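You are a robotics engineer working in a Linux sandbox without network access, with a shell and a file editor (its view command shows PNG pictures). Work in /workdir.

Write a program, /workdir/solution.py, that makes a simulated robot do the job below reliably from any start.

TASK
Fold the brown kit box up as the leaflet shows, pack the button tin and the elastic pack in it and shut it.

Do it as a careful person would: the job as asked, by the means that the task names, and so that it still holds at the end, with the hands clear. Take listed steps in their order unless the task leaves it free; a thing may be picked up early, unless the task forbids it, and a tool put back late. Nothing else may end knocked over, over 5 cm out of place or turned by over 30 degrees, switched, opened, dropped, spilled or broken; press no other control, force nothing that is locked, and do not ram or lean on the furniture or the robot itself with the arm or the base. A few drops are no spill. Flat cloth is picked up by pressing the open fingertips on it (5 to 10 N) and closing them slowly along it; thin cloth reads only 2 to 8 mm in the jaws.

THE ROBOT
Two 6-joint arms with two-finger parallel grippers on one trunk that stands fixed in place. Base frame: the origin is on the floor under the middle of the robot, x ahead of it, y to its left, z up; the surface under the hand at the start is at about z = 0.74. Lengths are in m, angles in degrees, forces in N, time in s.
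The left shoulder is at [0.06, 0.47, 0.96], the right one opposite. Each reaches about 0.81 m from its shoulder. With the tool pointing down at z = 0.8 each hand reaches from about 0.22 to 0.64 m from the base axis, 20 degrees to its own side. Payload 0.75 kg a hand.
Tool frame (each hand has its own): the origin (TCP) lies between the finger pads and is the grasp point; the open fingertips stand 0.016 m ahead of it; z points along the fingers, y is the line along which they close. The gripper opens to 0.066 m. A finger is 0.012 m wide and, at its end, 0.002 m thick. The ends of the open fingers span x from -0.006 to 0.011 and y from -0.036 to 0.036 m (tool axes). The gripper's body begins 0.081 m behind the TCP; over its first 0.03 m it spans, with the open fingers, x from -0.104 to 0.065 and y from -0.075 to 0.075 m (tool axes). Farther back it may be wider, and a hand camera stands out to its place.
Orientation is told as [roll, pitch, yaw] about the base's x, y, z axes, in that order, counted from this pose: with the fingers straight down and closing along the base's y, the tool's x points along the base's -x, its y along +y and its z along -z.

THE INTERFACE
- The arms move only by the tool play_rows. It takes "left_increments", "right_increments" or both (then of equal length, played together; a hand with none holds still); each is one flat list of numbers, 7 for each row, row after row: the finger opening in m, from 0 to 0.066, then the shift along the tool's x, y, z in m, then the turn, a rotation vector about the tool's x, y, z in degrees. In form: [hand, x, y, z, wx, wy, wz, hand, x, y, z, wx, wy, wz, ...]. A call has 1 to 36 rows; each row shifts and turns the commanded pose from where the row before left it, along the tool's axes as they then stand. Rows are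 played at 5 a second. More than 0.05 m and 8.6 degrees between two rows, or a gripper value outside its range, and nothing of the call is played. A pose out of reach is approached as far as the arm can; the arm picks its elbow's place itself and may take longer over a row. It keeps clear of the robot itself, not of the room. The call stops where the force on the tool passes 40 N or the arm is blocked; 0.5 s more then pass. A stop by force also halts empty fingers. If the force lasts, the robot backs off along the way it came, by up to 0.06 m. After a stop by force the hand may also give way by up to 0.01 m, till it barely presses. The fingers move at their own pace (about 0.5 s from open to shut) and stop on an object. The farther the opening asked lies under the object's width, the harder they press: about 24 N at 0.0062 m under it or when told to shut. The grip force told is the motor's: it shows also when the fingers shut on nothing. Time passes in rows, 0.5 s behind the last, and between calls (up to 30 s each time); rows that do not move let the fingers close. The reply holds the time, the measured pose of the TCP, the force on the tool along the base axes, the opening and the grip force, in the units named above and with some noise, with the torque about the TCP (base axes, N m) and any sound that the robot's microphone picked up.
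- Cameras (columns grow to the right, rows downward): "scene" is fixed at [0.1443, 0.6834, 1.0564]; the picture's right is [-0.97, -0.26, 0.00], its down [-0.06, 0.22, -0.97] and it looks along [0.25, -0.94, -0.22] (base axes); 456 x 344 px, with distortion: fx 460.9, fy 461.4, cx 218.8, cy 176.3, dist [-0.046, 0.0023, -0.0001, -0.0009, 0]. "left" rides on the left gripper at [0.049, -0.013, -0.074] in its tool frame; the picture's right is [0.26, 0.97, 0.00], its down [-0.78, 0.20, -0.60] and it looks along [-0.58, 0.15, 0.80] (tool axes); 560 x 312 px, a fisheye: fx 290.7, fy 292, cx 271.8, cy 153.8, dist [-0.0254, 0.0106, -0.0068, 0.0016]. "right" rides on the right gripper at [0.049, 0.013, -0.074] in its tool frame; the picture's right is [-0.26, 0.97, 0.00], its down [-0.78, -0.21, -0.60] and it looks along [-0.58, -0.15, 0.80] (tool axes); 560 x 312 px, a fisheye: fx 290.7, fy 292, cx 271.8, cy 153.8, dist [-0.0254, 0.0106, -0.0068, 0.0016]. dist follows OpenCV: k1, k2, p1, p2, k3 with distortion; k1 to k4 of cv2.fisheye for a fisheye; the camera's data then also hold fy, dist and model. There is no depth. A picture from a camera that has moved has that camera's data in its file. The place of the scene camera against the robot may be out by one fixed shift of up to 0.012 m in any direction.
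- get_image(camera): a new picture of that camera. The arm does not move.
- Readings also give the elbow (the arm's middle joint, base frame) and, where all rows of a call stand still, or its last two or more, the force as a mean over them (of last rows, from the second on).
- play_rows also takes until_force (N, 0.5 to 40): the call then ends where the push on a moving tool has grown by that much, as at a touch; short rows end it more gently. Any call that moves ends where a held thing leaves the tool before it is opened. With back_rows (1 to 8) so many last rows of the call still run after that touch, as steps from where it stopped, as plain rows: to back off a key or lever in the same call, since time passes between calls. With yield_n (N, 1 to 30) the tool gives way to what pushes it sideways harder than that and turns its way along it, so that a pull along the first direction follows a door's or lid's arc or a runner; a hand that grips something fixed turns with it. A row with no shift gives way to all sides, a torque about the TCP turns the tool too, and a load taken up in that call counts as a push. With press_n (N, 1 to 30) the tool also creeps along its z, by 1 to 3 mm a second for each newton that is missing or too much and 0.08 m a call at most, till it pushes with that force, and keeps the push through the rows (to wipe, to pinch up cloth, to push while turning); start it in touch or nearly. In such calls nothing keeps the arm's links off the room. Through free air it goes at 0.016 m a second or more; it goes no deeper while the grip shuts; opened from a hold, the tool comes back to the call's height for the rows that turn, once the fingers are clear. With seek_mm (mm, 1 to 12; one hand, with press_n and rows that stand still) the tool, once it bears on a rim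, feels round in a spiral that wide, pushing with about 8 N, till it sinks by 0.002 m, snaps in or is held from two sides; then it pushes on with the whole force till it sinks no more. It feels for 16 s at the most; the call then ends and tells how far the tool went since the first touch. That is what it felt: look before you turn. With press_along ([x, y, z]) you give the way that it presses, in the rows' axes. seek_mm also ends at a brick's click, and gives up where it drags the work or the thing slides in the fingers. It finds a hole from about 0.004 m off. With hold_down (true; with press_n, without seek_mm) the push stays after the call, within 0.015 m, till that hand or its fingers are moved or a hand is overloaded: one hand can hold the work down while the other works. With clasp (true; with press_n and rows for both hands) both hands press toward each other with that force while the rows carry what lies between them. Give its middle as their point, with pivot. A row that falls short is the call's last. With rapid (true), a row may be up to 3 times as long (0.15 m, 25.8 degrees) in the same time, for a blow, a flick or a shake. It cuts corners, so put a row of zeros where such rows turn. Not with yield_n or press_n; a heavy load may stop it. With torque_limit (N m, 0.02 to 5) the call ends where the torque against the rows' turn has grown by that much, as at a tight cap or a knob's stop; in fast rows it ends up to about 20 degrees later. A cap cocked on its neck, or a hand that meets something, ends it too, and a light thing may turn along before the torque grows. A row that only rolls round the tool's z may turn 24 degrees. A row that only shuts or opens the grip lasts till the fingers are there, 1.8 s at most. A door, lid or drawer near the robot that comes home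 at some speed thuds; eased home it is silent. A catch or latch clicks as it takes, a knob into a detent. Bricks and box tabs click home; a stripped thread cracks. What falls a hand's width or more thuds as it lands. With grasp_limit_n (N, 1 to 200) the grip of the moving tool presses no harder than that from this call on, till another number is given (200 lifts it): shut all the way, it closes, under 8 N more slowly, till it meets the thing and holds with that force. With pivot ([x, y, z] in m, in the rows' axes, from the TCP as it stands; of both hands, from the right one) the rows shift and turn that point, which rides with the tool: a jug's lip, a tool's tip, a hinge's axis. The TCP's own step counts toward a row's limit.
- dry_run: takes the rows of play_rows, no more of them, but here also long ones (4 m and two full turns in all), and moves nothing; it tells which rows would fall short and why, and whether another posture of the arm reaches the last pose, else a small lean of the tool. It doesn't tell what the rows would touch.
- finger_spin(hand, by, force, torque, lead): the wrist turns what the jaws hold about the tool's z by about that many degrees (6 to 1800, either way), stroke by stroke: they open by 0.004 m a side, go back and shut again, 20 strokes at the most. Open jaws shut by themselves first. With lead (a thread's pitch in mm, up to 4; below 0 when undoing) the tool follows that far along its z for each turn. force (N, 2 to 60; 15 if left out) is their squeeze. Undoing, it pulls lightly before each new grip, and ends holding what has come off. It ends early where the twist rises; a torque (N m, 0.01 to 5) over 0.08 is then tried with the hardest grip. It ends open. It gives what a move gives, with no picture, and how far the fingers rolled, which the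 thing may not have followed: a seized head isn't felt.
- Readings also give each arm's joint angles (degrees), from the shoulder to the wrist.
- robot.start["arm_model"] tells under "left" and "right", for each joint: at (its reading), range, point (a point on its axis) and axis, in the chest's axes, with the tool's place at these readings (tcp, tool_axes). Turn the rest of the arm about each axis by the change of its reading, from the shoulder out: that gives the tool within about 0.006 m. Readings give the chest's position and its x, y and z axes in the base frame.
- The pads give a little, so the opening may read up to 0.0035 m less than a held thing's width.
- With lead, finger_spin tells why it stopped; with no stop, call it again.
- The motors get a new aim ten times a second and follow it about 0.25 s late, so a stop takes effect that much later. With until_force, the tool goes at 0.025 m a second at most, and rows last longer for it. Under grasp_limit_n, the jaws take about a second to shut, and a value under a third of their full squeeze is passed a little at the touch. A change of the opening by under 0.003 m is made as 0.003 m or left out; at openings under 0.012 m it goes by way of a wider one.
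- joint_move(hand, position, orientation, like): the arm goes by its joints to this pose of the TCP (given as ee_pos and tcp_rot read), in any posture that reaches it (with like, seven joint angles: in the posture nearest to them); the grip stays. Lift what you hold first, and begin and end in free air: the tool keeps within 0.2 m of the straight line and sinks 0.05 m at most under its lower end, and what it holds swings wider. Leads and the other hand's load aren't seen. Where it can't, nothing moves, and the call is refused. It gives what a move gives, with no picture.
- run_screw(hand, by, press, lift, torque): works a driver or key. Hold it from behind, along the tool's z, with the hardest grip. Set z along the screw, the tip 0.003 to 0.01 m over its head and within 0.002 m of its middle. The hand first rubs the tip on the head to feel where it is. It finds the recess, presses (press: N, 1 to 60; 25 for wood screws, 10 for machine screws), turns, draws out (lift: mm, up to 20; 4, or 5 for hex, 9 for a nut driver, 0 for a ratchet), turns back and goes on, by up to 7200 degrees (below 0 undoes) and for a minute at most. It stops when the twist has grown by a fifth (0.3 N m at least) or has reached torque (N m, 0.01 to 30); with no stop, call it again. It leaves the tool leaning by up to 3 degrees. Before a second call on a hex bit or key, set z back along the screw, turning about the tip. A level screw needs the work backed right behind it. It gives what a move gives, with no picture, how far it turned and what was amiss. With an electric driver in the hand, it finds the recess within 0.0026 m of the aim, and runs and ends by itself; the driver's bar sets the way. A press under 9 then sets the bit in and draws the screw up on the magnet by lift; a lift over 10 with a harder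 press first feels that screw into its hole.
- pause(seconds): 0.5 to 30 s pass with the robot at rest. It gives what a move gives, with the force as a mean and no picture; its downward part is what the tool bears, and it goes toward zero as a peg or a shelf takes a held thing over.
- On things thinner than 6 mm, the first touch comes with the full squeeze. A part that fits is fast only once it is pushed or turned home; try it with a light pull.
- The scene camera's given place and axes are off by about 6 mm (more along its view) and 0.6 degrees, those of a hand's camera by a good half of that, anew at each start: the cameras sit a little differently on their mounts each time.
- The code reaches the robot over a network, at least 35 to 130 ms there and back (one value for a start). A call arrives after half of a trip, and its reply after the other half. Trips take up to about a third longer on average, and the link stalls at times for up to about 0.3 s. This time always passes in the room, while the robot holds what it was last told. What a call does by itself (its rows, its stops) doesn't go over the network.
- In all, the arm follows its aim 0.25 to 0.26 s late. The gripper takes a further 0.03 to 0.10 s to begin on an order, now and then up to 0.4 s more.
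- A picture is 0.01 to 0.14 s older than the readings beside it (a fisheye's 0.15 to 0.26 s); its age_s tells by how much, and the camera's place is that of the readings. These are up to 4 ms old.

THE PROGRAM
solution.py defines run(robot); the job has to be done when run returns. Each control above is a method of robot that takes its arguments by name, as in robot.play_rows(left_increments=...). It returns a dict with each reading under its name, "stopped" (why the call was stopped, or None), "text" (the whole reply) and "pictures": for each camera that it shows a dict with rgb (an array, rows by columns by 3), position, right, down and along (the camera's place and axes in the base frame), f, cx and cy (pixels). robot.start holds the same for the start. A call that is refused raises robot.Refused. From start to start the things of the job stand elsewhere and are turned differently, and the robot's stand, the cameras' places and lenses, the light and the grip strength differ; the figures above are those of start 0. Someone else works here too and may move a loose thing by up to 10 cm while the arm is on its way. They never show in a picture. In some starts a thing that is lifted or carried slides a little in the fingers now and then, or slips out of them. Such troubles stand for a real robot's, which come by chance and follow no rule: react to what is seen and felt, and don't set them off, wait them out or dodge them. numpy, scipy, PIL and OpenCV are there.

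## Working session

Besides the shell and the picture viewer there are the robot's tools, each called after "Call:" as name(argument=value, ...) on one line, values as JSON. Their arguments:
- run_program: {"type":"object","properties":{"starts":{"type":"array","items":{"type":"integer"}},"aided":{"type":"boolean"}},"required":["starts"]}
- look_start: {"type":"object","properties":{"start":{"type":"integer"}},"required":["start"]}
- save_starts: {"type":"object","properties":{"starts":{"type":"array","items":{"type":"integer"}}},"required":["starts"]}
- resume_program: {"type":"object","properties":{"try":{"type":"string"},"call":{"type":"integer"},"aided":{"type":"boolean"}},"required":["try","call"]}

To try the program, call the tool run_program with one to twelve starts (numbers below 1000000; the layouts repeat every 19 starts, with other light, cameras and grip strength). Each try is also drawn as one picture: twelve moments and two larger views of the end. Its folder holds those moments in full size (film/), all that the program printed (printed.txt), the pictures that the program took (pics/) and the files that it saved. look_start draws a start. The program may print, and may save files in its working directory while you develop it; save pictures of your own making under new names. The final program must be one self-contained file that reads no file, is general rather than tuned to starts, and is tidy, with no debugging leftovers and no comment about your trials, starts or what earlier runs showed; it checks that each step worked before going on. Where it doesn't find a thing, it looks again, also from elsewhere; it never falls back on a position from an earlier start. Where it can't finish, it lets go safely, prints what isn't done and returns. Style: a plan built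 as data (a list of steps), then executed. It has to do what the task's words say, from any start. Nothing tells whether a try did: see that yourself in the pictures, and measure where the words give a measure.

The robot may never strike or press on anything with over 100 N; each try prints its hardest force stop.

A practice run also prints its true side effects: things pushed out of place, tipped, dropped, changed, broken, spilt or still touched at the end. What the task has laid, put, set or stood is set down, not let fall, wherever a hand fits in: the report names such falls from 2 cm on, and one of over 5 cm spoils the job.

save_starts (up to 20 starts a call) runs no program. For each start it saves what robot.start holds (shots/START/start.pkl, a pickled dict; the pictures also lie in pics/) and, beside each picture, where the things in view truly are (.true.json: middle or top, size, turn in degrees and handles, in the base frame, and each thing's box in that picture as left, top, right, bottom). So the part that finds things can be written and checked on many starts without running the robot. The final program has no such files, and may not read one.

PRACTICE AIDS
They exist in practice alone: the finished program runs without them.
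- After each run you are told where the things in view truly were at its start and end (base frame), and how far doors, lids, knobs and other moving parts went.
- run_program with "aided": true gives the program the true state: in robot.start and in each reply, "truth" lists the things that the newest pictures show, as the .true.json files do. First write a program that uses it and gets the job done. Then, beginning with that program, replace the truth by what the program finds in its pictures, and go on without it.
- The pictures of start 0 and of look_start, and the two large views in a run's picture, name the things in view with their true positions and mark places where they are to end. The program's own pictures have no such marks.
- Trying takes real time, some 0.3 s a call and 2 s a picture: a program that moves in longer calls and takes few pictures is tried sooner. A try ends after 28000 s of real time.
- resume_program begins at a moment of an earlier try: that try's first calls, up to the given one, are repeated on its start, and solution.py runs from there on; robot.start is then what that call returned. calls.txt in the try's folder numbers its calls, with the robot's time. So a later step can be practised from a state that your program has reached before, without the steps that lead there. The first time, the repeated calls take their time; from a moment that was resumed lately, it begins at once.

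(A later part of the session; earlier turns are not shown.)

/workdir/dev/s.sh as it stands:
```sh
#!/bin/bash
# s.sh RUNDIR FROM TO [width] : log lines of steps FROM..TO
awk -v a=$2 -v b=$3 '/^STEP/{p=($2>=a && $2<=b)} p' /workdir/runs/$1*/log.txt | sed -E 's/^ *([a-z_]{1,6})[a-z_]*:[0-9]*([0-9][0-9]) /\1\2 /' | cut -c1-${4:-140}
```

```bash
cd /workdir; cat src/f_front.py src/h_pack.py; cat dev/aid.py
```

```text
# ------------------------------------------------------------------------------ the front wall

WALL_MIDDLE = 83.2                               # v of the finished front wall's middle


def astride(lean, sway):
    """Tool axes with the jaws closing across the front wall."""
    return turn(-X, lean) @ aim(sway, 0, 180)


def round_front(u, radius, angle):
    """A point at this distance from the front wall's crease, and this far up from flat."""
    return vec(u, 86.6 + radius * np.cos(np.radians(angle)), CARD / 2 + radius * np.sin(np.radians(angle)))


def expect_front(cell, front, top, inner, doubt):
    for name, angle in (("front", front), ("top", top), ("inner", inner)):
        cell.belief.expect(name, angle, doubt)


def crease_top(cell, x, y):
    """Breaks the crease at the top of the front wall, which is stiffer than those on both sides of it.

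    The right hand lifts the box so that the left can grip the wall's end; the left then turns it up
    against the table while it draws the box to (x, y).
    """
    left, right, u = cell.left, cell.right, -45

    def fork(v, w, opening):
        return finger_at((u, v, w), astride(48, 0), opening, 1)

    look_from_front(cell)
    left.go(finger_at((u, 215, 70), astride(45, 0), 30, 1))
    release(cell)
    grip_side(cell, NEAR, 45)
    grip = right.tip()[0]
    cell.belief.box_moved(4)
    right.go((grip + (5, 0, 45),), speed=60)
    left.go(fork(205, 12, 44), fork(165, 11, 44), speed=80)
    right.go((grip + 20 * Z,), speed=60)
    left.go(fork(143, 10, 42), fork(134, 11, 26), fork(128, 12, 13), *[fork(125, 13, 0)] * 3, speed=40)
    right.back_off(30, 50)
    require(1 < left.opening < 6, "the front wall's end is not between the fingers")
    cell.belief.box_moved(4, cell.belief.box()[1] + cell.belief.box()[0] @ (-4, -9, 0), cell.belief.yaw())
    right.go(((0, -230, 170), aim(0, 0, -90), OPEN))
    shift = cell.from_base((x, y, TABLE), np.eye(3))[0]

    def drawing(k):
        return vec(u + 4, 133, 6) + k * shift, astride(48 - 58 * k, 18 * k)

    left.go(drawing(0), push=-4 * Z)
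    left.go(*map(drawing, (0.15, 0.3, 0.45, 0.6, 0.8, 1)), speed=40, spin=25)
    cell.belief.box_moved(8, (x, y), cell.belief.yaw())
    hold(cell, hold_by_right, -20, -20)


def raise_front(cell):
    """Lifts the front wall by its gripped end, and lets go of it."""
    left = cell.left
    point, axes = left.tip()
    left.go((point, axes), push=NO_FORCE)

    def lifted(angle):
        return round_front(point[0], 48, angle), astride(-5, 18)

    expect_front(cell, 25, 46, 6, 8)
    left.go(*map(lifted, (10, 20, 30, 40, 50, 58)), speed=50)
    cell.wait(1)
    left.go(lifted(45), (*lifted(35), 30), (lifted(35)[0] + (0, 15, 65),))
    look_from_front(cell)
    require(cell.angle("front") > 12 and cell.angle("top") > 25, "the front wall is not creased")


def roll_front(cell):
    """Stands the front wall up and rolls its end over the ears, one finger before it and one behind."""
    left, u = cell.left, -20

    def behind(radius, angle, lean, opening):
        return finger_at(round_front(u, radius, angle), astride(lean, 15 - max(0, lean - 10)), opening, -1)

    def on_inner(angles, overlap, bite):
        point, frame = spot("inner", angles, u, 187.5 - overlap)
        return point - frame[:, 2] * (2 * max(0, frame[2, 1]) - bite), frame[:, 2]

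    def leaning(lean):
        return astride(lean, 15 - max(0, lean - 10) / 2)

    def pressing(front, top, inner, lean, force, overlap, bite=1):
        point, normal = on_inner(dict(front=front, top=top, inner=inner), overlap, bite)
        return (*finger_at(point, leaning(lean), 58, -1), force * normal)

    def rolling(front, top, inner, force, backing, bite=1):
        angles = dict(front=front, top=top, inner=inner)
        point, normal = on_inner(angles, 14, bite)
        outside, wall = spot("front", angles, u, 122, -1)
        gap = outside - point
        axes = leaning(np.clip(np.degrees(np.arctan2(-gap[2], gap[1])), 10, 40))
        opening = gap @ wall[:, 2] / (axes[:, 1] @ wall[:, 2])
        return (*finger_at(point, axes, opening, -1), force * normal + backing * wall[:, 2])

    hold(cell, hold_by_right, -20, -20)
    expect_front(cell, 70, 70, 60, 20)
    left.go(behind(115, 45, 35, 20), behind(75, 17, 35, 20), behind(56, 17, 35, 20), speed=100)
    left.go(*[behind(47, a, 35 - 0.16 * a, 20 + 0.25 * a) for a in (25, 40, 55, 70, 84)], speed=60)
    cell.wait(2)
    left.go(behind(47, 65, 22, 40), behind(50, 50, 22, 45), behind(70, 47, 22, 45), speed=100)
    left.go(pressing(42, 46, 2, 24, 0, 9, bite=-4), pressing(52, 52, 3, 26, 1, 10),
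            pressing(61, 60, 4, 28, 2, 11), pressing(68, 70, 6, 30, 4, 12), speed=60)
    left.go(pressing(68, 86, 8, 26, 7, 13), pressing(66, 104, 12, 24, 11, 13), speed=60)
    cell.wait(2)
    for stage in ((60, 92, 7, 5, 1), (72, 84, 6, 3, 3), (83, 75, 5, 1, 5), (90, 70, 4, 0, 5), (90, 80, 6, 4, 4),
                  (90, 92, 10, 8, 3), (90, 98, 22, 11, 2), (90, 97, 48, 8, 2)):
        left.go(rolling(*stage), speed=60, ramp=20)
    pinch_wall(cell)


def wall_pinch(opening, height):
    return finger_at((-20, 88, height), astride(0, 15), opening, 1)


def pinch_wall(cell):
    """Squeezes the foot of the rolled wall and drags it down, so that its tabs stand over their slots."""
    left = cell.left
    left.go((*wall_pinch(30, 12), -4 * Z), wall_pinch(28, 7), speed=40)
    left.go(wall_pinch(22, 6), STAY, (*wall_pinch(16, 7), NO_FORCE), STAY)
    point, axes, _ = wall_pinch(9, 8)
    for pull in (0, 7, -5, 11):
        left.go((point + pull * Y, axes, 0), STAY, STAY, STAY)
        if left.opening < 11:
            break
    require(6.5 < left.opening < 11, "the front wall is not rolled over")
    foot, axes = left.tip()
    left.go((foot, axes, 14, NO_FORCE), STAY, STAY)
    left.go((foot + 16 * Z,), speed=40)
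    left.go(SHUT, STAY, STAY, STAY)
    for force in (10, 20, 28):
        left.press(-force * Z, foot + 13 * Z)
    left.go((foot + 6 * Z,), speed=20)
    foot, axes = left.tip()
    left.go((foot, axes, 22, NO_FORCE), STAY, STAY)
    left.go((foot + 75 * Z,), speed=60)
    expect_front(cell, 90, 76, 102, 3)


def latch_front(cell):
    """Presses on the wall's top till both tabs have clicked home."""
    left = cell.left
    hold(cell, hold_by_right, -20, -20)
    for u in (-20, -50, -10):
        left.go(((u, 80, 75), aim(8, 0, 90), 0), ((u, 80, 62),), within=1.5)
        for force in (10, 20, 28):
            left.press(-force * Z, (u, 80, 51), speed=40)
        left.press(NO_FORCE, (u, 80, 62))
        if cell.clicks >= 2:
            break
    if cell.clicks < 2:
        left.go(wall_pinch(34, 85), wall_pinch(34, 20))
        pinch_wall(cell)
    require(cell.clicks >= 2, "the tabs have not clicked home")
    expect_front(cell, 90, 90, 90, 0)
    for s in (FAR, NEAR):
        cell.belief.expect(end("side", s), 90, 1)
        cell.belief.expect(end("front ear", s), 90, 0)
    cell.belief.box_moved(3)
    look_from_front(cell)


WALL_GRIP = vec(-10, WALL_MIDDLE, 12)


def hold_by_wall(cell):
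    left = cell.left
    left.go((WALL_GRIP + 73 * Z, astride(0, 15), 32))
    left.go((WALL_GRIP,), STAY, STAY, SHUT, STAY, STAY, speed=80)
    require(6.5 < left.opening < 11, "the front wall is not between the fingers")
    left.press(-22 * Z)


# ------------------------------------------------------------------------------ the things to pack

@dataclass(frozen=True)
class Thing:
    name: str
    size: tuple
    channel: int                                 # the colour in which it stands out
    place: tuple                                 # (u, v) in the box


TIN = Thing("button tin", (66, 44, 20), 0, (38, 12))
PACK = Thing("elastic pack", (70, 46, 20), 2, (-38, 12))
SUPPORT = TABLE + 4                              # table, tray and the box's floor all lie about this high
PACKING_LEAN = 25


def coloured_patches(view, thing):
    """Convex hulls, in pixels, of the patches that have the thing's colour."""
    red, green, blue = np.moveaxis(np.log(view.rgb), 2, 0)
    if thing.channel == 0:
        redness = (red - green) - 0.8 * (green - blue)
        mask = (redness - np.median(redness[view.hidden == 0]) > 0.17) & (red - green > 0.2)
    else:
        mask = blue - red > 0.5 - view.table_tint
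    mask = np.uint8(mask & (view.rgb.max(2) > 0.25 * view.level))
    mask = cv2.morphologyEx(mask, cv2.MORPH_CLOSE, np.ones((7, 7)))
    hulls = map(cv2.convexHull, cv2.findContours(mask, cv2.RETR_EXTERNAL, cv2.CHAIN_APPROX_NONE)[0])
    return [hull for hull in hulls if cv2.contourArea(hull) > 150]


def find_thing(cell, view, thing):
    """The thing's (x, y, yaw) in the base frame, by laying its shape on a patch of its colour; or None."""
    camera = view.camera(cell.belief.state)
    corners = np.array([(x, y, z) for x in (-0.5, 0, 0.5) for y in (-0.5, 0, 0.5) for z in (0, 1)]) * thing.size
    best = (0.72, None)
    for hull in coloured_patches(view, thing):
        patch = cv2.fillConvexPoly(np.zeros(view.hidden.shape, np.uint8), hull, 1) * (view.hidden == 0)

        def overlap(pose):
            pixels = view.pixels(camera, corners @ turn(Z, pose[2]).T + (pose[0], pose[1], SUPPORT))
            shape = cv2.fillConvexPoly(np.zeros_like(patch), cv2.convexHull(np.int32(16 * pixels)), 1, shift=4)
            both = np.count_nonzero(shape & patch)
            unseen = np.count_nonzero(shape * view.hidden)
            return both / (np.count_nonzero(shape | patch) - 0.8 * unseen + 1)

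        rays = unproject(view.lens, hull) @ camera[1]
        if rays[:, 2].max() > -0.2:
            continue
        ground = camera[0] + rays * (SUPPORT + 0.7 * thing.size[2] - camera[0][2]) / rays[:, 2:]
        middle, sides, _ = cv2.minAreaRect(np.float32(ground[:, :2]))
        if not 35 < max(sides) < 120:
            continue
        pose = max((vec(*middle, yaw) for yaw in range(0, 180, 15)), key=overlap)
        for stride in (4, 4, 2, 2, 1, 1, 0.5):
            for axis in np.eye(3):
                pose = max((pose + k * stride * axis for k in (0, -1, 1)), key=overlap)
        best = max(best, (overlap(pose), tuple(pose)), key=lambda candidate: candidate[0])
    return best[1]


def seek_thing(cell, thing):
    """Looks over the table, from one lookout after the other, till the thing is seen."""
    left = cell.left
    rise(left, 110)
    for x, y, lean in ((320, 200, 0), (320, 330, 0), (320, 20, 10), (430, 200, 0), (270, 150, 0)):
        left.go((*cell.from_base((x, y, TABLE + 220), aim(lean, -90, 180)), OPEN), speed=200, spin=60)
        pose = find_thing(cell, cell.view(left), thing)
        if pose:
            return pose
    raise Trouble(f"the {thing.name} is not in sight")


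def grips(cell, pose):
    """Tool axes to take a thing across its width and to set it down, those that suit the arm first."""
    left, choices = cell.left, []
    for toward in (pose[2], pose[2] + 180):
        for camera in (180, 0):
            point, take = cell.from_base((*pose[:2], SUPPORT), aim(PACKING_LEAN, toward, toward + camera))
            put = aim(PACKING_LEAN, -90, camera - 90)
            joints = np.degrees([left.solve(point + height * Z, take) for height in (0, 90)])
            margin = min(joints[:, 4].min() - 10, 160 - np.abs(joints[:, 5]).max(), 130 - np.abs(joints[:, 3]).max())
            choices.append((min(margin, 25) + camera / 36, take, put))
    return max(choices, key=lambda choice: choice[0])[1:]


def in_box(cell, pose):
    u, v, _ = cell.from_base((*pose[:2], TABLE), np.eye(3))[0]
    return abs(u) < 75 and -66 < v < 58


def hover_over(cell, thing, pose):
    """Brings the open hand over the thing and looks again, till it lies where it was last seen."""
    left = cell.left
    for _ in range(5):
        take, put = grips(cell, pose)
        point = cell.from_base((*pose[:2], TABLE), np.eye(3))[0]
        left.go((point + 10 * Z - 85 * take[:, 2] + 20 * take[:, 0], take, OPEN), spin=60)
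        before, pose = pose, find_thing(cell, cell.view(left), thing) or seek_thing(cell, thing)
        twist = (pose[2] - before[2] + 90) % 180 - 90
        if np.hypot(pose[0] - before[0], pose[1] - before[1]) < 12 and abs(twist) < 12 and left.goal()[0][2] < 150:
            return cell.from_base((*pose[:2], TABLE), np.eye(3))[0], turn(Z, twist) @ take, put
    raise Trouble(f"the {thing.name} does not stay where it is seen")


def holds(hand, thing):
    return thing.size[1] - 12 < hand.opening < thing.size[1] + 8


def bring_box_near(cell, x, y):
    hold(cell, hold_by_wall)
    cell.left.press(NO_FORCE)
    carry(cell, cell.left, x, y)
    release(cell)
    look_at_lid(cell)


def pack(cell, thing):
    """Takes a thing across its width, sets it down on the box's floor and sees that it lies there."""
    left, place = cell.left, vec(*thing.place, 0)
    release(cell)
    pose = seek_thing(cell, thing)
    if not in_box(cell, pose):
        point, take, put = hover_over(cell, thing, pose)
        left.go((point + 6 * Z - 35 * take[:, 2], take), within=3)
        left.go((point + 6 * Z,), STAY, SHUT, STAY, STAY, STAY, speed=60)
        require(holds(left, thing), f"the {thing.name} is not between the fingers")
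        for way in ([(point + 45 * Z,)], [((place[0], 170, 75), put)], [(place + 75 * Z,)]):
            left.go(*way, speed=120, spin=50)
            require(holds(left, thing), f"the {thing.name} has slipped from the fingers")
        left.go((place + 20 * Z,), speed=80, within=4)
        left.press(-3 * Z, place + 3 * Z, speed=30)
        left.go((None, None, 60, NO_FORCE), STAY, STAY, (place + 75 * Z,))
        left.go((place + (0, 45, 110), aim(PACKING_LEAN, -90, 90), OPEN), spin=60)
        pose = find_thing(cell, cell.view(left), thing)
    require(pose and in_box(cell, pose), f"the {thing.name} does not lie in the box")


# ---- development only
import pickle, sys, time, traceback
np.set_printoptions(precision=1, suppress=True, linewidth=200)
LOG=open('log.txt','w')
def log(*a): LOG.write(' '.join(' '.join(str(x) for x in a).split()).replace('[ ','[')+'\n'); LOG.flush()
TN={'left side':'far side','right side':'near side','left front ear':'far front ear','right front ear':'near front ear','left back ear':'far back ear','right back ear':'near back ear','front wall':'front','wall top':'top','inner wall':'inner','back wall':'back','lid':'lid','left lid wing':'far wing','right lid wing':'near wing','lid flap':'flap'}
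SN={'far side':'sF','near side':'sN','far front ear':'feF','near front ear':'feN','far back ear':'beF','near back ear':'beN','front':'F','top':'T','inner':'I','back':'B','lid':'Lid','far wing':'wF','near wing':'wN','flap':'Fl'}
class Proxy:
    def __init__(s,r): s.r=r; s.start=r.start; s.Refused=r.Refused; s.n=0; s.truth=r.start.get('truth',[]); s.last=r.start; s.ang={}; s.shown={}; s.seen=set(); s.looks=[]; s.off=None; s.box=None; s.things={}; s.update()
    def update(s):
        d={t['name']:t for t in s.truth}; s.now={TN[n[14:]]:t['now'] for n,t in d.items() if 'now' in t and n[14:] in TN}; s.things.update(d)
        if 'brown kit box' in d: b=d['brown kit box']; s.box=np.r_[1000*np.array(b['centre'][:2]),b['yaw']%360-180]; s.tilt=b.get('tilt',0)
        ld=d.get('brown kit box lid')
        if ld and 'back' not in s.now and s.box is not None:
            e=turn(Z,s.box[2]).T@(np.array(ld['centre'])-ld['pivot']); s.now['back']=(np.degrees(np.arctan2(e[2],-e[1]))+90)%360-90-s.now['lid']
        s.ang.update(s.now)
    def __getattr__(s,name):
        def call(**k):
            s.n+=1; r=getattr(s.r,name)(**k)
            if name=='dry_run':
                if 'short' in r['text']: log('SHORT',r['text'][:330])
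                return r
            s.last=r if 'clock' in r else s.last; s.truth=r.get('truth',[]); s.update()
            if r['stopped']: log('STOP',r['stopped'][:70])
            for l in r['text'].split('\n'):
                if l.startswith('heard'): log('HEARD',l[:80])
                elif not l.startswith(('left_','right_','chest','clock','truth')) and l.strip() and l[:25] not in s.seen: s.seen.add(l[:25]); log('TEXT',l[:160])
            return r
        return call
    def news(s):
        o=[]
        if s.box is not None and np.abs(s.box-s.shown.get('box',999)).max()>1.5: s.shown['box']=s.box; o.append('box %.0f %.0f %.0f'%tuple(s.box))
        if s.box is not None and s.tilt>1: o.append('tilt %.0f'%s.tilt)
        for k,v in s.ang.items():
            if abs(v-s.shown.get(k,0))>1.5: s.shown[k]=v; o.append('%s=%.0f'%(SN[k],v))
        for n in ('button tin','elastic pack'):
            if n in s.things:
                p=np.r_[1000*np.array(s.things[n]['centre']),s.things[n]['yaw'],s.things[n].get('tilt',0)]
                if np.abs(p-s.shown.get(n,999)).max()>2: s.shown[n]=p; o.append(n[:3]+str(p.round().astype(int)))
        return ' '.join(o)
def caller():
    for f in traceback.extract_stack()[:-2][::-1]:
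        if f.name not in('go','press','back_off','look','rise','wait','_go'): return '%s:%d'%(f.name[:12],f.lineno)
_g=Hand.go
def _go(h,*w,**k):
    _g(h,*w,**k); R=h.cell.robot; I=lambda x:np.round(x).astype(int)
    log(' ',caller(),h.side[0],I(h.tip()[0]),'e',I(h.tip()[0]-h.goal()[0]),'f',I(R.last[h.side+'_ft_force']),'g%.1f'%h.opening,R.news())
    if SNAP and SNAP(h,R):
        R.k=getattr(R,'k',0)+1 if 'k' in R.__dict__ else 1
        for cam in ('scene','left'): cv2.imwrite('snap%d_%s.png'%(R.k,cam),R.get_image(camera=cam)['pictures'][cam]['rgb'][...,::-1])
SNAP=None
Hand.go=_go
_w=Cell.wait
def _wait(c,t): _w(c,t); log('  wait',c.robot.news())
Cell.wait=_wait
_o=Belief.observe
def _observe(b,v):
    R=PROXY; before=b.state.copy(),b.spread.copy(); t0=time.time(); good=_o(b,v)
    R.looks.append(dict(step=R.step,side=v.side,joints=v.joints,mount=v.mount,lens={k:x for k,x in v.lens.items() if k!='rgb'},png=cv2.imencode('.png',v.lens['rgb'])[1],before=before,after=b.state.copy(),good=good,box=R.box,ang=dict(R.ang),now=dict(R.now),off=R.off))
    if R.box is None: log('LOOK',v.side[0],good,b.last); return good
    est=np.r_[b.state[18:20],np.degrees(b.state[20])]; e=est-R.box-(0 if R.off is None else R.off); A=b.angles()
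    bad={k:A[k]-x for k,x in R.now.items() if abs(A[k]-x)>2.5}
    log('LOOK',len(R.looks)-1,v.side[0],'ok' if good else 'FAIL',*b.last,'err',e,*['%s %.0f/%.0f~%.0f'%(SN[k],A[k],R.now[k],b.doubt(k)) for k in bad])
    if FIX and R.off is not None:
        if not good or np.abs(e[:2]).max()>FIX or abs(e[2])>3:
            t=R.box+R.off; b.state=b.state.copy(); b.state[18:21]=t[0],t[1],np.radians(t[2]); log('FIXED box'); good=True
        for k,x in bad.items():
            if abs(x)>FIX: b.expect(k,R.now[k],3); log('FIXED',k)
    return good
Belief.observe=_observe
_f=find_thing
def find_thing(c,v,th):
    p=_f(c,v,th); T=PROXY.things.get(th.name)
    PROXY.looks.append(dict(step=PROXY.step,thing=th.name,side=v.side,joints=v.joints,mount=v.mount,lens={k:x for k,x in v.lens.items() if k!='rgb'},png=cv2.imencode('.png',v.lens['rgb'])[1],before=(c.belief.state.copy(),c.belief.spread.copy()),pose=p,true=T))
    log('THING',len(PROXY.looks)-1,th.name,p and np.array(p),*([np.r_[np.array(p[:2])-1000*np.array(T['centre'][:2]),(p[2]-T['yaw']+90)%180-90]] if p and T else [])); return p
_co=carry_out
def carry_out(cell,step):
    R=cell.robot; k=PLAN_ALL.index(step); R.step=k
    if k==STOP_AT: raise SystemExit
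    if k==1 and R.off is None and R.box is not None: R.off=np.r_[cell.belief.state[18:20],np.degrees(cell.belief.state[20])]-R.box; log('off',R.off,'L',np.degrees(cell.belief.state[:6]),'R',np.degrees(cell.belief.state[9:15]))
    H=lambda h:{**{a:x for a,x in h.__dict__.items() if a not in('cell','order')},'order':dict(h.order.__dict__)}
    open('cp_%d.txt'%k,'w').write(pickle.dumps(dict(k=k,clock=R.last['clock'],n=R.n,off=R.off,ang=R.ang,state=cell.belief.state,spread=cell.belief.spread,L=H(cell.left),R=H(cell.right),holding=cell.holding and cell.holding.__name__,more={a:x for a,x in cell.__dict__.items() if a not in('robot','belief','left','right','hands','holding','just_looked')})).hex())
    log('STEP',k,step.title,'call',R.n,'t %.0f'%R.last['clock'])
    if ONCE: step=replace(step,tries=1)
    return _co(cell,step)
import os; ONCE=STATE is not None
PLAN_ALL=list(PLAN); _run=run; _print=print; _init=Cell.__init__
def print(*a): log('PRINT',*a); _print(*a)
def _resume(c,robot):
    d=pickle.loads(bytes.fromhex(STATE)); c.robot=robot; c.belief=Belief(); c.belief.state,c.belief.spread=d['state'],d['spread']; robot.n=d['n']; robot.off=d['off']; robot.ang={**d['ang'],**robot.ang}
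    c.left,c.right=c.hands=[Hand.__new__(Hand),Hand.__new__(Hand)]; c.__dict__.update(d['more']); c.holding=d['holding'] and globals()[d['holding']]; c.just_looked=None
    for h,k in zip(c.hands,'LR'): h.__dict__.update(d[k]); h.cell=c; h.order=Order(**d[k]['order'])
def run(robot):
    global PROXY,STATE
    if STATE: STATE=min(STATE,key=lambda h:(lambda d:abs(d['L']['readings'][0]-robot.start['left_joint angles'][0])+np.abs(np.subtract(d['R']['readings'],robot.start['right_joint angles'])).sum()+np.abs(np.subtract(d['L']['readings'],robot.start['left_joint angles'])).sum())(pickle.loads(bytes.fromhex(h))))
    PROXY=Proxy(robot); PROXY.step=0
    if STATE: Cell.__init__=_resume; PLAN[:]=PLAN_ALL[pickle.loads(bytes.fromhex(STATE))['k']:]
    try: _run(PROXY)
    except SystemExit: pass
    except BaseException: log('CRASH',traceback.format_exc()[-700:]); _print('CRASH')
    log('END t %.0f'%PROXY.last['clock'],*['%s=%.0f'%(SN[k],v) for k,v in PROXY.ang.items()]); pickle.dump(PROXY.looks,open('looks.pkl','wb'))
```

```bash
cd /workdir; for s in 0 15 14 17 9 10; do echo == $s; dev/s.sh runs/082_start$s 22 22 170 | head -32; done 2>&1 | cut -c1-170 | head -150
```

```text
058: pinch+drag down 28N (T>72) -> open -> press top 20-28N => "heard: click, click", T90 I89. cp 058_start6 front 269. Dwell at T=95 helps. Retry if no click.
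BACK PLAN: L grips front wall, tilts 20deg; R fork (lean50,g60) under flap; L lowers+presses; R raises B 88; visit1 each wing (grip-roll 95deg, tool vertical k=18, r=16,w=170);
 flap grip-crease to ~105 (low residual => holds lid shut); visit2 on table (P2 pins lid u=56, P1 r=24 to 158deg, hold 10s); pack; L presses wall top, R closes to 55; handover; R backstop; L tucks.
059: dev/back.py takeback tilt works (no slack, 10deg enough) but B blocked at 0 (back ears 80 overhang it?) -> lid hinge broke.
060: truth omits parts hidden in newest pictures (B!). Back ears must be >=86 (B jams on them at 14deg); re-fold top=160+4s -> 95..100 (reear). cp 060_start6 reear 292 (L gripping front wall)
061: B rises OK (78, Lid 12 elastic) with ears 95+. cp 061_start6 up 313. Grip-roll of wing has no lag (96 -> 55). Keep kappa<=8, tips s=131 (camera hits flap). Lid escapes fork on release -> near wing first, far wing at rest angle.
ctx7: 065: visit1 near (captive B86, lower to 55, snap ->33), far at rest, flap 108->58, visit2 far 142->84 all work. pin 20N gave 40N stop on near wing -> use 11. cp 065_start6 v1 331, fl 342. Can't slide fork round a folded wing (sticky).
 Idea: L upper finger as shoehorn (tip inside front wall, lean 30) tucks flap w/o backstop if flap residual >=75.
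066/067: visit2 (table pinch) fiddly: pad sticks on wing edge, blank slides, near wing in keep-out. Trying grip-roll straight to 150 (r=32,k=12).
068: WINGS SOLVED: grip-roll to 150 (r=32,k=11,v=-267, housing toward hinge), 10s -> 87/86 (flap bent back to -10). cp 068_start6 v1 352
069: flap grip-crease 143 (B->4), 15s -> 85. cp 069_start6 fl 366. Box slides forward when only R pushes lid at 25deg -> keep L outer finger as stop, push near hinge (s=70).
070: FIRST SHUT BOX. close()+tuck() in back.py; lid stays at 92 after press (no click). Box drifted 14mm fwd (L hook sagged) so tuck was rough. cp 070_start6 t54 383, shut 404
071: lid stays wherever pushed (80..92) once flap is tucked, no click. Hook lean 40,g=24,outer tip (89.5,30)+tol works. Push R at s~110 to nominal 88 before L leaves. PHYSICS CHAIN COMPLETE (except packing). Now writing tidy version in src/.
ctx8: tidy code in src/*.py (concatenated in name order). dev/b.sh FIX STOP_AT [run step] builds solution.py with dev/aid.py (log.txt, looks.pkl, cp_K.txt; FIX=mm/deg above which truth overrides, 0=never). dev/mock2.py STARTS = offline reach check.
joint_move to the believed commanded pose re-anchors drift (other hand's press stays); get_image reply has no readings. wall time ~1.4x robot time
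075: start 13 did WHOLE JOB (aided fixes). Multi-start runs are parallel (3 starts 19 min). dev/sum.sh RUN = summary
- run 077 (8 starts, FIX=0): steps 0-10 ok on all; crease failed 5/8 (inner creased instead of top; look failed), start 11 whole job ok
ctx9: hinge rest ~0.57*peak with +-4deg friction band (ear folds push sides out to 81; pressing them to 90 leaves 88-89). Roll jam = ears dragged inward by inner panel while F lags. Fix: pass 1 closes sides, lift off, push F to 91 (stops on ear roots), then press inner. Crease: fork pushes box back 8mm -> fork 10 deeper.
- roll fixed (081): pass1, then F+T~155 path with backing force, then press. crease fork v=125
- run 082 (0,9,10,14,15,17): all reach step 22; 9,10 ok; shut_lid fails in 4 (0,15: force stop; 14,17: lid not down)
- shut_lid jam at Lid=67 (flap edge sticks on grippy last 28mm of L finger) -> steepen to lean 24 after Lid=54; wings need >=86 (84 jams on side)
== 0
awk: fatal: cannot open file `/workdir/runs/runs/082_start0*/log.txt' for reading: No such file or directory
== 15
awk: fatal: cannot open file `/workdir/runs/runs/082_start15*/log.txt' for reading: No such file or directory
== 14
awk: fatal: cannot open file `/workdir/runs/runs/082_start14*/log.txt' for reading: No such file or directory
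== 17
awk: fatal: cannot open file `/workdir/runs/runs/082_start17*/log.txt' for reading: No such file or directory
== 9
awk: fatal: cannot open file `/workdir/runs/runs/082_start9*/log.txt' for reading: No such file or directory
== 10
awk: fatal: cannot open file `/workdir/runs/runs/082_start10*/log.txt' for reading: No such file or directory
```

```bash
cd /workdir; for s in 0 14 9; do echo == $s; dev/s.sh 082_start$s 22 22 150 | head -24; done 2>&1 | cut -c1-150; echo; dev/s.sh 083_start14 22 22 150 | head -22; dev/s.sh 082_start0 16 16 150
```

```text
== 0
STEP 22 shut the lid call 494 t 713
hold_b80 l [-10 82 87] e [0 -1 2] f [-5 14 0] g32.1
hold_b81 l [-10 82 15] e [0 -2 3] f [2 -6 6] g8.4 box 338 -115 1 beN=89
hold_b83 l [-10 82 15] e [0 -2 3] f [-2 4 24] g8.4
look_a89 r [-1 -329 251] e [-1 1 1] f [2 1 2] g66.0
LOOK 33 r ok 254 304 err [0.2 -3.7 -0.6] Fl 82/85~1
shut_l22 r [-1 -322 142] e [-1 1 -1] f [0 -1 3] g66.0
shut_l23 r [0 -258 54] e [0 1 -1] f [3 -3 3] g66.0
shut_l24 r [1 -75 216] e [1 0 -2] f [-5 -4 0] g66.0 B=83 Lid=8
shut_l25 r [1 -58 114] e [1 -1 -2] f [0 -1 5] g0.0 B=90 beF=90 T=93 Lid=23
shut_l27 l [-10 87 15] e [-1 1 0] f [-3 9 -3] g8.4 box 338 -113 1
shut_l29 l [-8 83 20] e [2 4 -5] f [5 -8 -6] g20.7 box 340 -113 1 Lid=21 but[378 -101 753 91 0]
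shut_l30 l [-10 81 38] e [0 0 0] f [1 3 -6] g24.0 box 339 -116 1 Lid=23
shut_l31 r [12 -39 99] e [12 -9 6] f [-6 -16 11] g0.0 box 346 -112 5 beF=99 beN=100 Lid=41 wN=81 but[383 -97 753 95 0] ela[305 -101 753 95 0]
shut_l33 r [24 -34 100] e [24 -18 11] f [-10 -27 22] g0.0 box 355 -108 8 beF=112 beN=112 but[391 -91 753 98 0] ela[313 -99 753 98 0]
STOP stopped in row 4 (right hand): the force on the tool passed its limit
TEXT stops so far: 1, the hardest at 40 N
TEXT stopped in row 4 (right hand): the force on the tool passed its limit at 40 N (the readings are from after the stop); the commanded pose is now t
shut_l33 r [38 -30 99] e [38 -26 13] f [-3 -25 21] g0.0 box 366 -103 13 wN=79 but[400 -82 753 103 0] ela[323 -96 753 103 0]
STOP stopped in row 4 (right hand): the force on the tool passed its limit
TEXT stops so far: 2, the hardest at 40 N
STOP stopped in row 8 (right hand): the force on the tool passed its limit
TEXT stops so far: 3, the hardest at 40 N
TEXT stopped in row 8 (right hand): the force on the tool passed its limit at 40 N (the readings are from after the stop); the commanded pose is now t
== 14
STEP 22 shut the lid call 488 t 683
hold_b80 l [-11 83 87] e [-1 0 2] f [-5 14 1] g32.1
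hold_b81 l [-10 82 14] e [0 -1 2] f [0 0 4] g8.4 box 341 -115 0
hold_b83 l [-9 82 14] e [1 -1 2] f [4 -8 24] g8.4
look_a89 r [-2 -330 251] e [-2 0 1] f [1 1 0] g65.7
LOOK 31 r ok 271 283 err [3.2 0. -0.1] I 90/87~0 T 90/94~0
shut_l22 r [-2 -322 144] e [-2 1 -1] f [1 -1 3] g65.7
shut_l23 r [-1 -258 56] e [-1 1 0] f [2 -2 3] g65.7
shut_l24 r [2 -75 217] e [2 0 -1] f [-5 -4 2] g66.0 B=83 Lid=8
shut_l25 r [2 -58 115] e [2 -2 -1] f [0 -1 3] g0.0 B=90 T=95 Lid=23
shut_l27 l [-10 87 13] e [-1 1 0] f [1 -1 -3] g8.4 box 341 -113 0
shut_l29 l [-9 83 20] e [1 4 -5] f [7 -12 -6] g20.1 box 343 -112 1 Lid=21
shut_l30 l [-9 80 39] e [1 0 1] f [0 2 -7] g24.6 box 343 -115 1 Lid=23
shut_l31 r [4 -32 92] e [4 -2 -2] f [-4 -5 1] g0.0 Lid=52 wF=88
shut_l33 r [4 -19 89] e [4 -2 0] f [-7 -10 4] g0.0 Lid=60 ela[304 -106 753 -88 0]
shut_l33 r [7 -7 87] e [7 -4 1] f [-6 -8 4] g0.0 box 347 -114 3 Lid=65 Fl=98 but[384 -100 753 -88 0] ela[307 -105 753 -87 0]
shut_l33 r [9 6 88] e [9 -3 7] f [-6 -12 11] g0.0 box 350 -112 4 Lid=67 Fl=101 but[387 -97 753 -87 0] ela[310 -103 753 -85 0]
shut_l33 r [15 10 87] e [15 -5 12] f [-7 -17 18] g0.0 box 355 -108 5 beF=98 but[392 -93 753 -86 0] ela[315 -100 753 -85 0]
shut_l33 r [19 16 86] e [19 -6 17] f [-8 -20 22] g0.0 box 360 -103 5 beF=109 but[397 -88 753 -86 0] ela[320 -95 753 -84 0]
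shut_l33 r [22 19 85] e [22 -4 24] f [-9 -23 29] g0.0 box 363 -101 6 but[399 -85 753 -85 0]
STOP stopped in row 5 (left hand): the force on the tool passed its limit a
TEXT stops so far: 1, the hardest at 40 N
TEXT stopped in row 5 (left hand): the force on the tool passed its limit at 40 N (the readings are from after the stop); the commanded pose is now th
shut_l34 l [-11 170 109] e [-1 -2 -7] f [6 -8 -5] g20.4 box 349 -75 9 T=93 beF=90 Fl=85 but[385 -56 753 -82 0] ela[308 -69 753 -81 0]
== 9
STEP 22 shut the lid call 489 t 689
hold_b80 l [-9 83 88] e [1 -1 3] f [-4 12 0] g32.0
hold_b81 l [-12 88 11] e [-2 5 -1] f [-4 11 4] g8.3 box 339 -111 0
hold_b83 l [-12 88 11] e [-2 5 -1] f [-1 0 24] g8.3
look_a89 r [1 -329 249] e [1 1 -1] f [-5 1 -2] g65.7
LOOK 31 r ok 242 264 err [-2. -5.6 -0.5] Fl 82/85~1
shut_l22 r [0 -322 141] e [0 1 -1] f [0 0 3] g65.7
shut_l23 r [-1 -259 53] e [-1 0 -1] f [3 -2 3] g65.7
shut_l24 r [1 -75 217] e [1 0 -1] f [-6 -4 2] g66.0 B=83 Lid=9
shut_l25 r [1 -59 114] e [1 -3 -2] f [1 0 3] g0.0 B=90 beF=90 Lid=21
shut_l27 l [-12 88 11] e [-1 1 0] f [4 -9 -3] g8.3 ela[299 -104 753 -91 0]
shut_l29 l [-9 83 19] e [1 4 -6] f [7 -10 -7] g23.4 box 341 -109 0 Lid=19
shut_l30 l [-8 81 39] e [2 1 1] f [-3 6 0] g23.4 box 341 -115 0 Lid=23 but[378 -107 753 90 0] ela[301 -110 753 -91 0]
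shut_l31 r [4 -31 94] e [4 -2 0] f [-5 -7 2] g0.0 Lid=52 wN=88
shut_l33 r [4 -19 89] e [4 -2 0] f [-5 -6 2] g0.0 Lid=60
shut_l33 r [5 -7 86] e [5 -3 0] f [-5 -9 4] g0.0 T=91 Lid=66 Fl=98
shut_l33 r [7 5 83] e [7 -4 2] f [-5 -10 4] g0.0 box 344 -114 2 Lid=70 Fl=105 but[381 -106 753 92 0] ela[304 -111 753 -89 0]
shut_l33 r [7 11 78] e [7 -4 3] f [-4 -10 6] g0.0 Lid=74 Fl=109
shut_l33 r [5 20 72] e [5 -2 3] f [-3 -7 4] g0.0 Lid=79 Fl=114
shut_l33 r [5 22 68] e [5 -1 6] f [-7 -11 9] g0.0 Lid=81
shut_l34 l [-11 172 115] e [-1 0 -1] f [7 -7 -5] g20.1 Lid=84 Fl=95
shut_l35 r [-1 20 47] e [-1 -3 -4] f [1 2 8] g0.0 Lid=93 Fl=88
shut_l36 r [-3 15 77] e [-3 -4 -5] f [1 2 -4] g0.0 box 341 -116 2 but[378 -108 753 92 0] ela[301 -113 753 -89 0]
look_f95 l [-26 211 170] e [-1 1 0] f [-5 8 0] g66.0

STEP 22 shut the lid call 488 t 683
TEXT left joints allow a turn about the tool's z of: [240.0, -100.0]
hold_b80 l [-10 83 87] e [0 -1 2] f [-2 6 2] g32.1 box 341 -113 0 sN=90 I=86 B=15 F=89 beN=90 T=93 sF=90 feN=90 beF=89 feF=90 wN=87 wF=86 Fl=85 but[37
hold_b81 l [-9 83 13] e [1 0 1] f [3 -6 4] g8.4
hold_b83 l [-9 83 13] e [1 0 1] f [0 2 22] g8.4
TEXT right joints allow a turn about the tool's z of: [250.0, -90.0]
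look_a89 r [-2 -330 251] e [-2 0 1] f [1 0 0] g65.7
TEXT taken
LOOK 0 r ok 275 283 err [3.3 -0.7 -0.1] I 90/87~0 T 90/94~0
shut_l22 r [-2 -322 144] e [-2 0 -1] f [2 -2 3] g65.7
shut_l23 r [-2 -258 55] e [-2 1 -1] f [3 -2 1] g65.7
shut_l24 r [1 -75 216] e [1 0 -1] f [-6 -4 1] g66.0 B=83 Lid=8
shut_l25 r [1 -59 114] e [1 -2 -2] f [-1 -1 6] g0.0 B=90 T=95 Lid=23
shut_l27 l [-10 86 13] e [-1 0 0] f [1 -3 -2] g8.4
shut_l29 l [-9 83 19] e [1 4 -6] f [6 -12 -6] g20.1 box 343 -111 0 Lid=21 but[380 -100 753 -90 0] ela[304 -100 753 -89 0]
shut_l30 l [-9 80 38] e [1 0 0] f [-1 5 -7] g24.6 box 343 -114 1 Lid=23
shut_l31 r [3 -31 91] e [3 -2 -2] f [-3 -5 0] g0.0 Lid=53 wF=88 ela[304 -104 753 -88 0]
shut_l33 r [3 -18 89] e [3 -1 0] f [-4 -5 4] g0.0 box 344 -120 2 Lid=62 but[381 -106 753 -89 0] ela[305 -109 753 -88 0]
shut_l33 r [6 -7 86] e [6 -3 1] f [-6 -9 4] g0.0 box 346 -118 2 Lid=66 Fl=99
shut_l33 r [10 4 83] e [10 -5 2] f [-4 -10 5] g0.0 box 351 -115 4 beF=91 Lid=70 Fl=107 but[388 -101 753 -87 0] ela[311 -105 753 -87 0]
shut_l33 r [7 14 78] e [7 -1 2] f [-5 -8 4] g0.0 box 350 -117 3 T=93 Lid=75 Fl=112
shut_l33 r [7 19 71] e [7 -2 2] f [-4 -9 6] g0.0 Lid=79 Fl=116
STEP 16 fold the near wing in call 364 t 486
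fold_w48 r [-123 -88 182] e [1 1 0] f [6 4 1] g22.5 B=80 T=92 Lid=7
fold_w50 r [-125 -99 181] e [-1 0 0] f [3 6 1] g2.1
fold_w67 r [-83 -149 171] e [1 1 -2] f [4 3 1] g2.4 B=56 Lid=5 wN=100
fold_w68 r [-63 -163 165] e [1 1 -1] f [-5 -1 0] g3.3 box 354 -142 2 Lid=2 wN=140 Fl=-11
wait
fold_w71 r [-91 -179 264] e [-1 1 0] f [0 1 -5] g24.0 B=31 wN=84
look_a89 r [0 -330 248] e [0 0 -2] f [-8 1 -3] g66.0 Fl=-1
LOOK 21 r ok 252 262 err [-0.4 -3.6 0.5]
```

```bash
cd /workdir; for d in runs/082_start* runs/077_start11*; do echo $(basename $d) $(awk '/^STEP 16/,/^STEP 19/' $d/log.txt | grep -oE "(wN|wF|Fl)=-?[0-9]+|(wN|wF|Fl) [0-9]+/[0-9]+" | tr '\n' ' '); done; cat dev/ed.py
```

```text
082_start0 wN=100 wN=140 Fl=-11 wN=84 Fl=-1 wF=103 wF=146 Fl=-21 wF=88 Fl=-9 Fl=-11 Fl=124 Fl=142 Fl=85 Fl 82/85
082_start10 wN=103 wN=147 Fl=-23 wN=88 Fl=-11 wF=104 wF=146 Fl=-21 wF=87 Fl=-11 Fl=125 Fl=142 Fl=85 Fl 83/85
082_start14 wN=104 wN=146 Fl=-23 wN=88 Fl=-10 wF=104 wF=144 Fl=-20 wF=86 Fl=-10 Fl=-13 Fl=124 Fl=142 Fl=85 Fl 82/85
082_start15 wN=100 wN=141 Fl=-11 wN=84 Fl=-1 wF=103 wF=146 Fl=-22 wF=88 Fl=-9 Fl=125 Fl=142 Fl=85 Fl 82/85
082_start17 wN=103 wN=142 Fl=-15 wN=85 Fl=-5 wF=103 Fl=-19 wF=145 Fl=-8 wF=87 Fl=-11 Fl=123 Fl=141 Fl=85
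082_start9 wN=102 wN=144 Fl=-17 wN=86 Fl=-6 wF=104 Fl=-21 wF=146 Fl=-9 wF=87 Fl=-12 Fl=124 Fl=142 Fl=85 Fl 82/85
077_start11 wN=103 wN=147 Fl=-21 wN=88 Fl=-9 wF=104 Fl=-21 wF=145 Fl=-10 wF=87 Fl=-12 Fl=125 Fl=142 Fl=85
import sys
def sub(f,*pairs):
    p='/workdir/src/'+f+'.py'; s=open(p).read()
    for a,b in zip(pairs[::2],pairs[1::2]):
        assert s.count(a)==1,(f,s.count(a),a)
        s=s.replace(a,b)
    open(p,'w').write(s)
```

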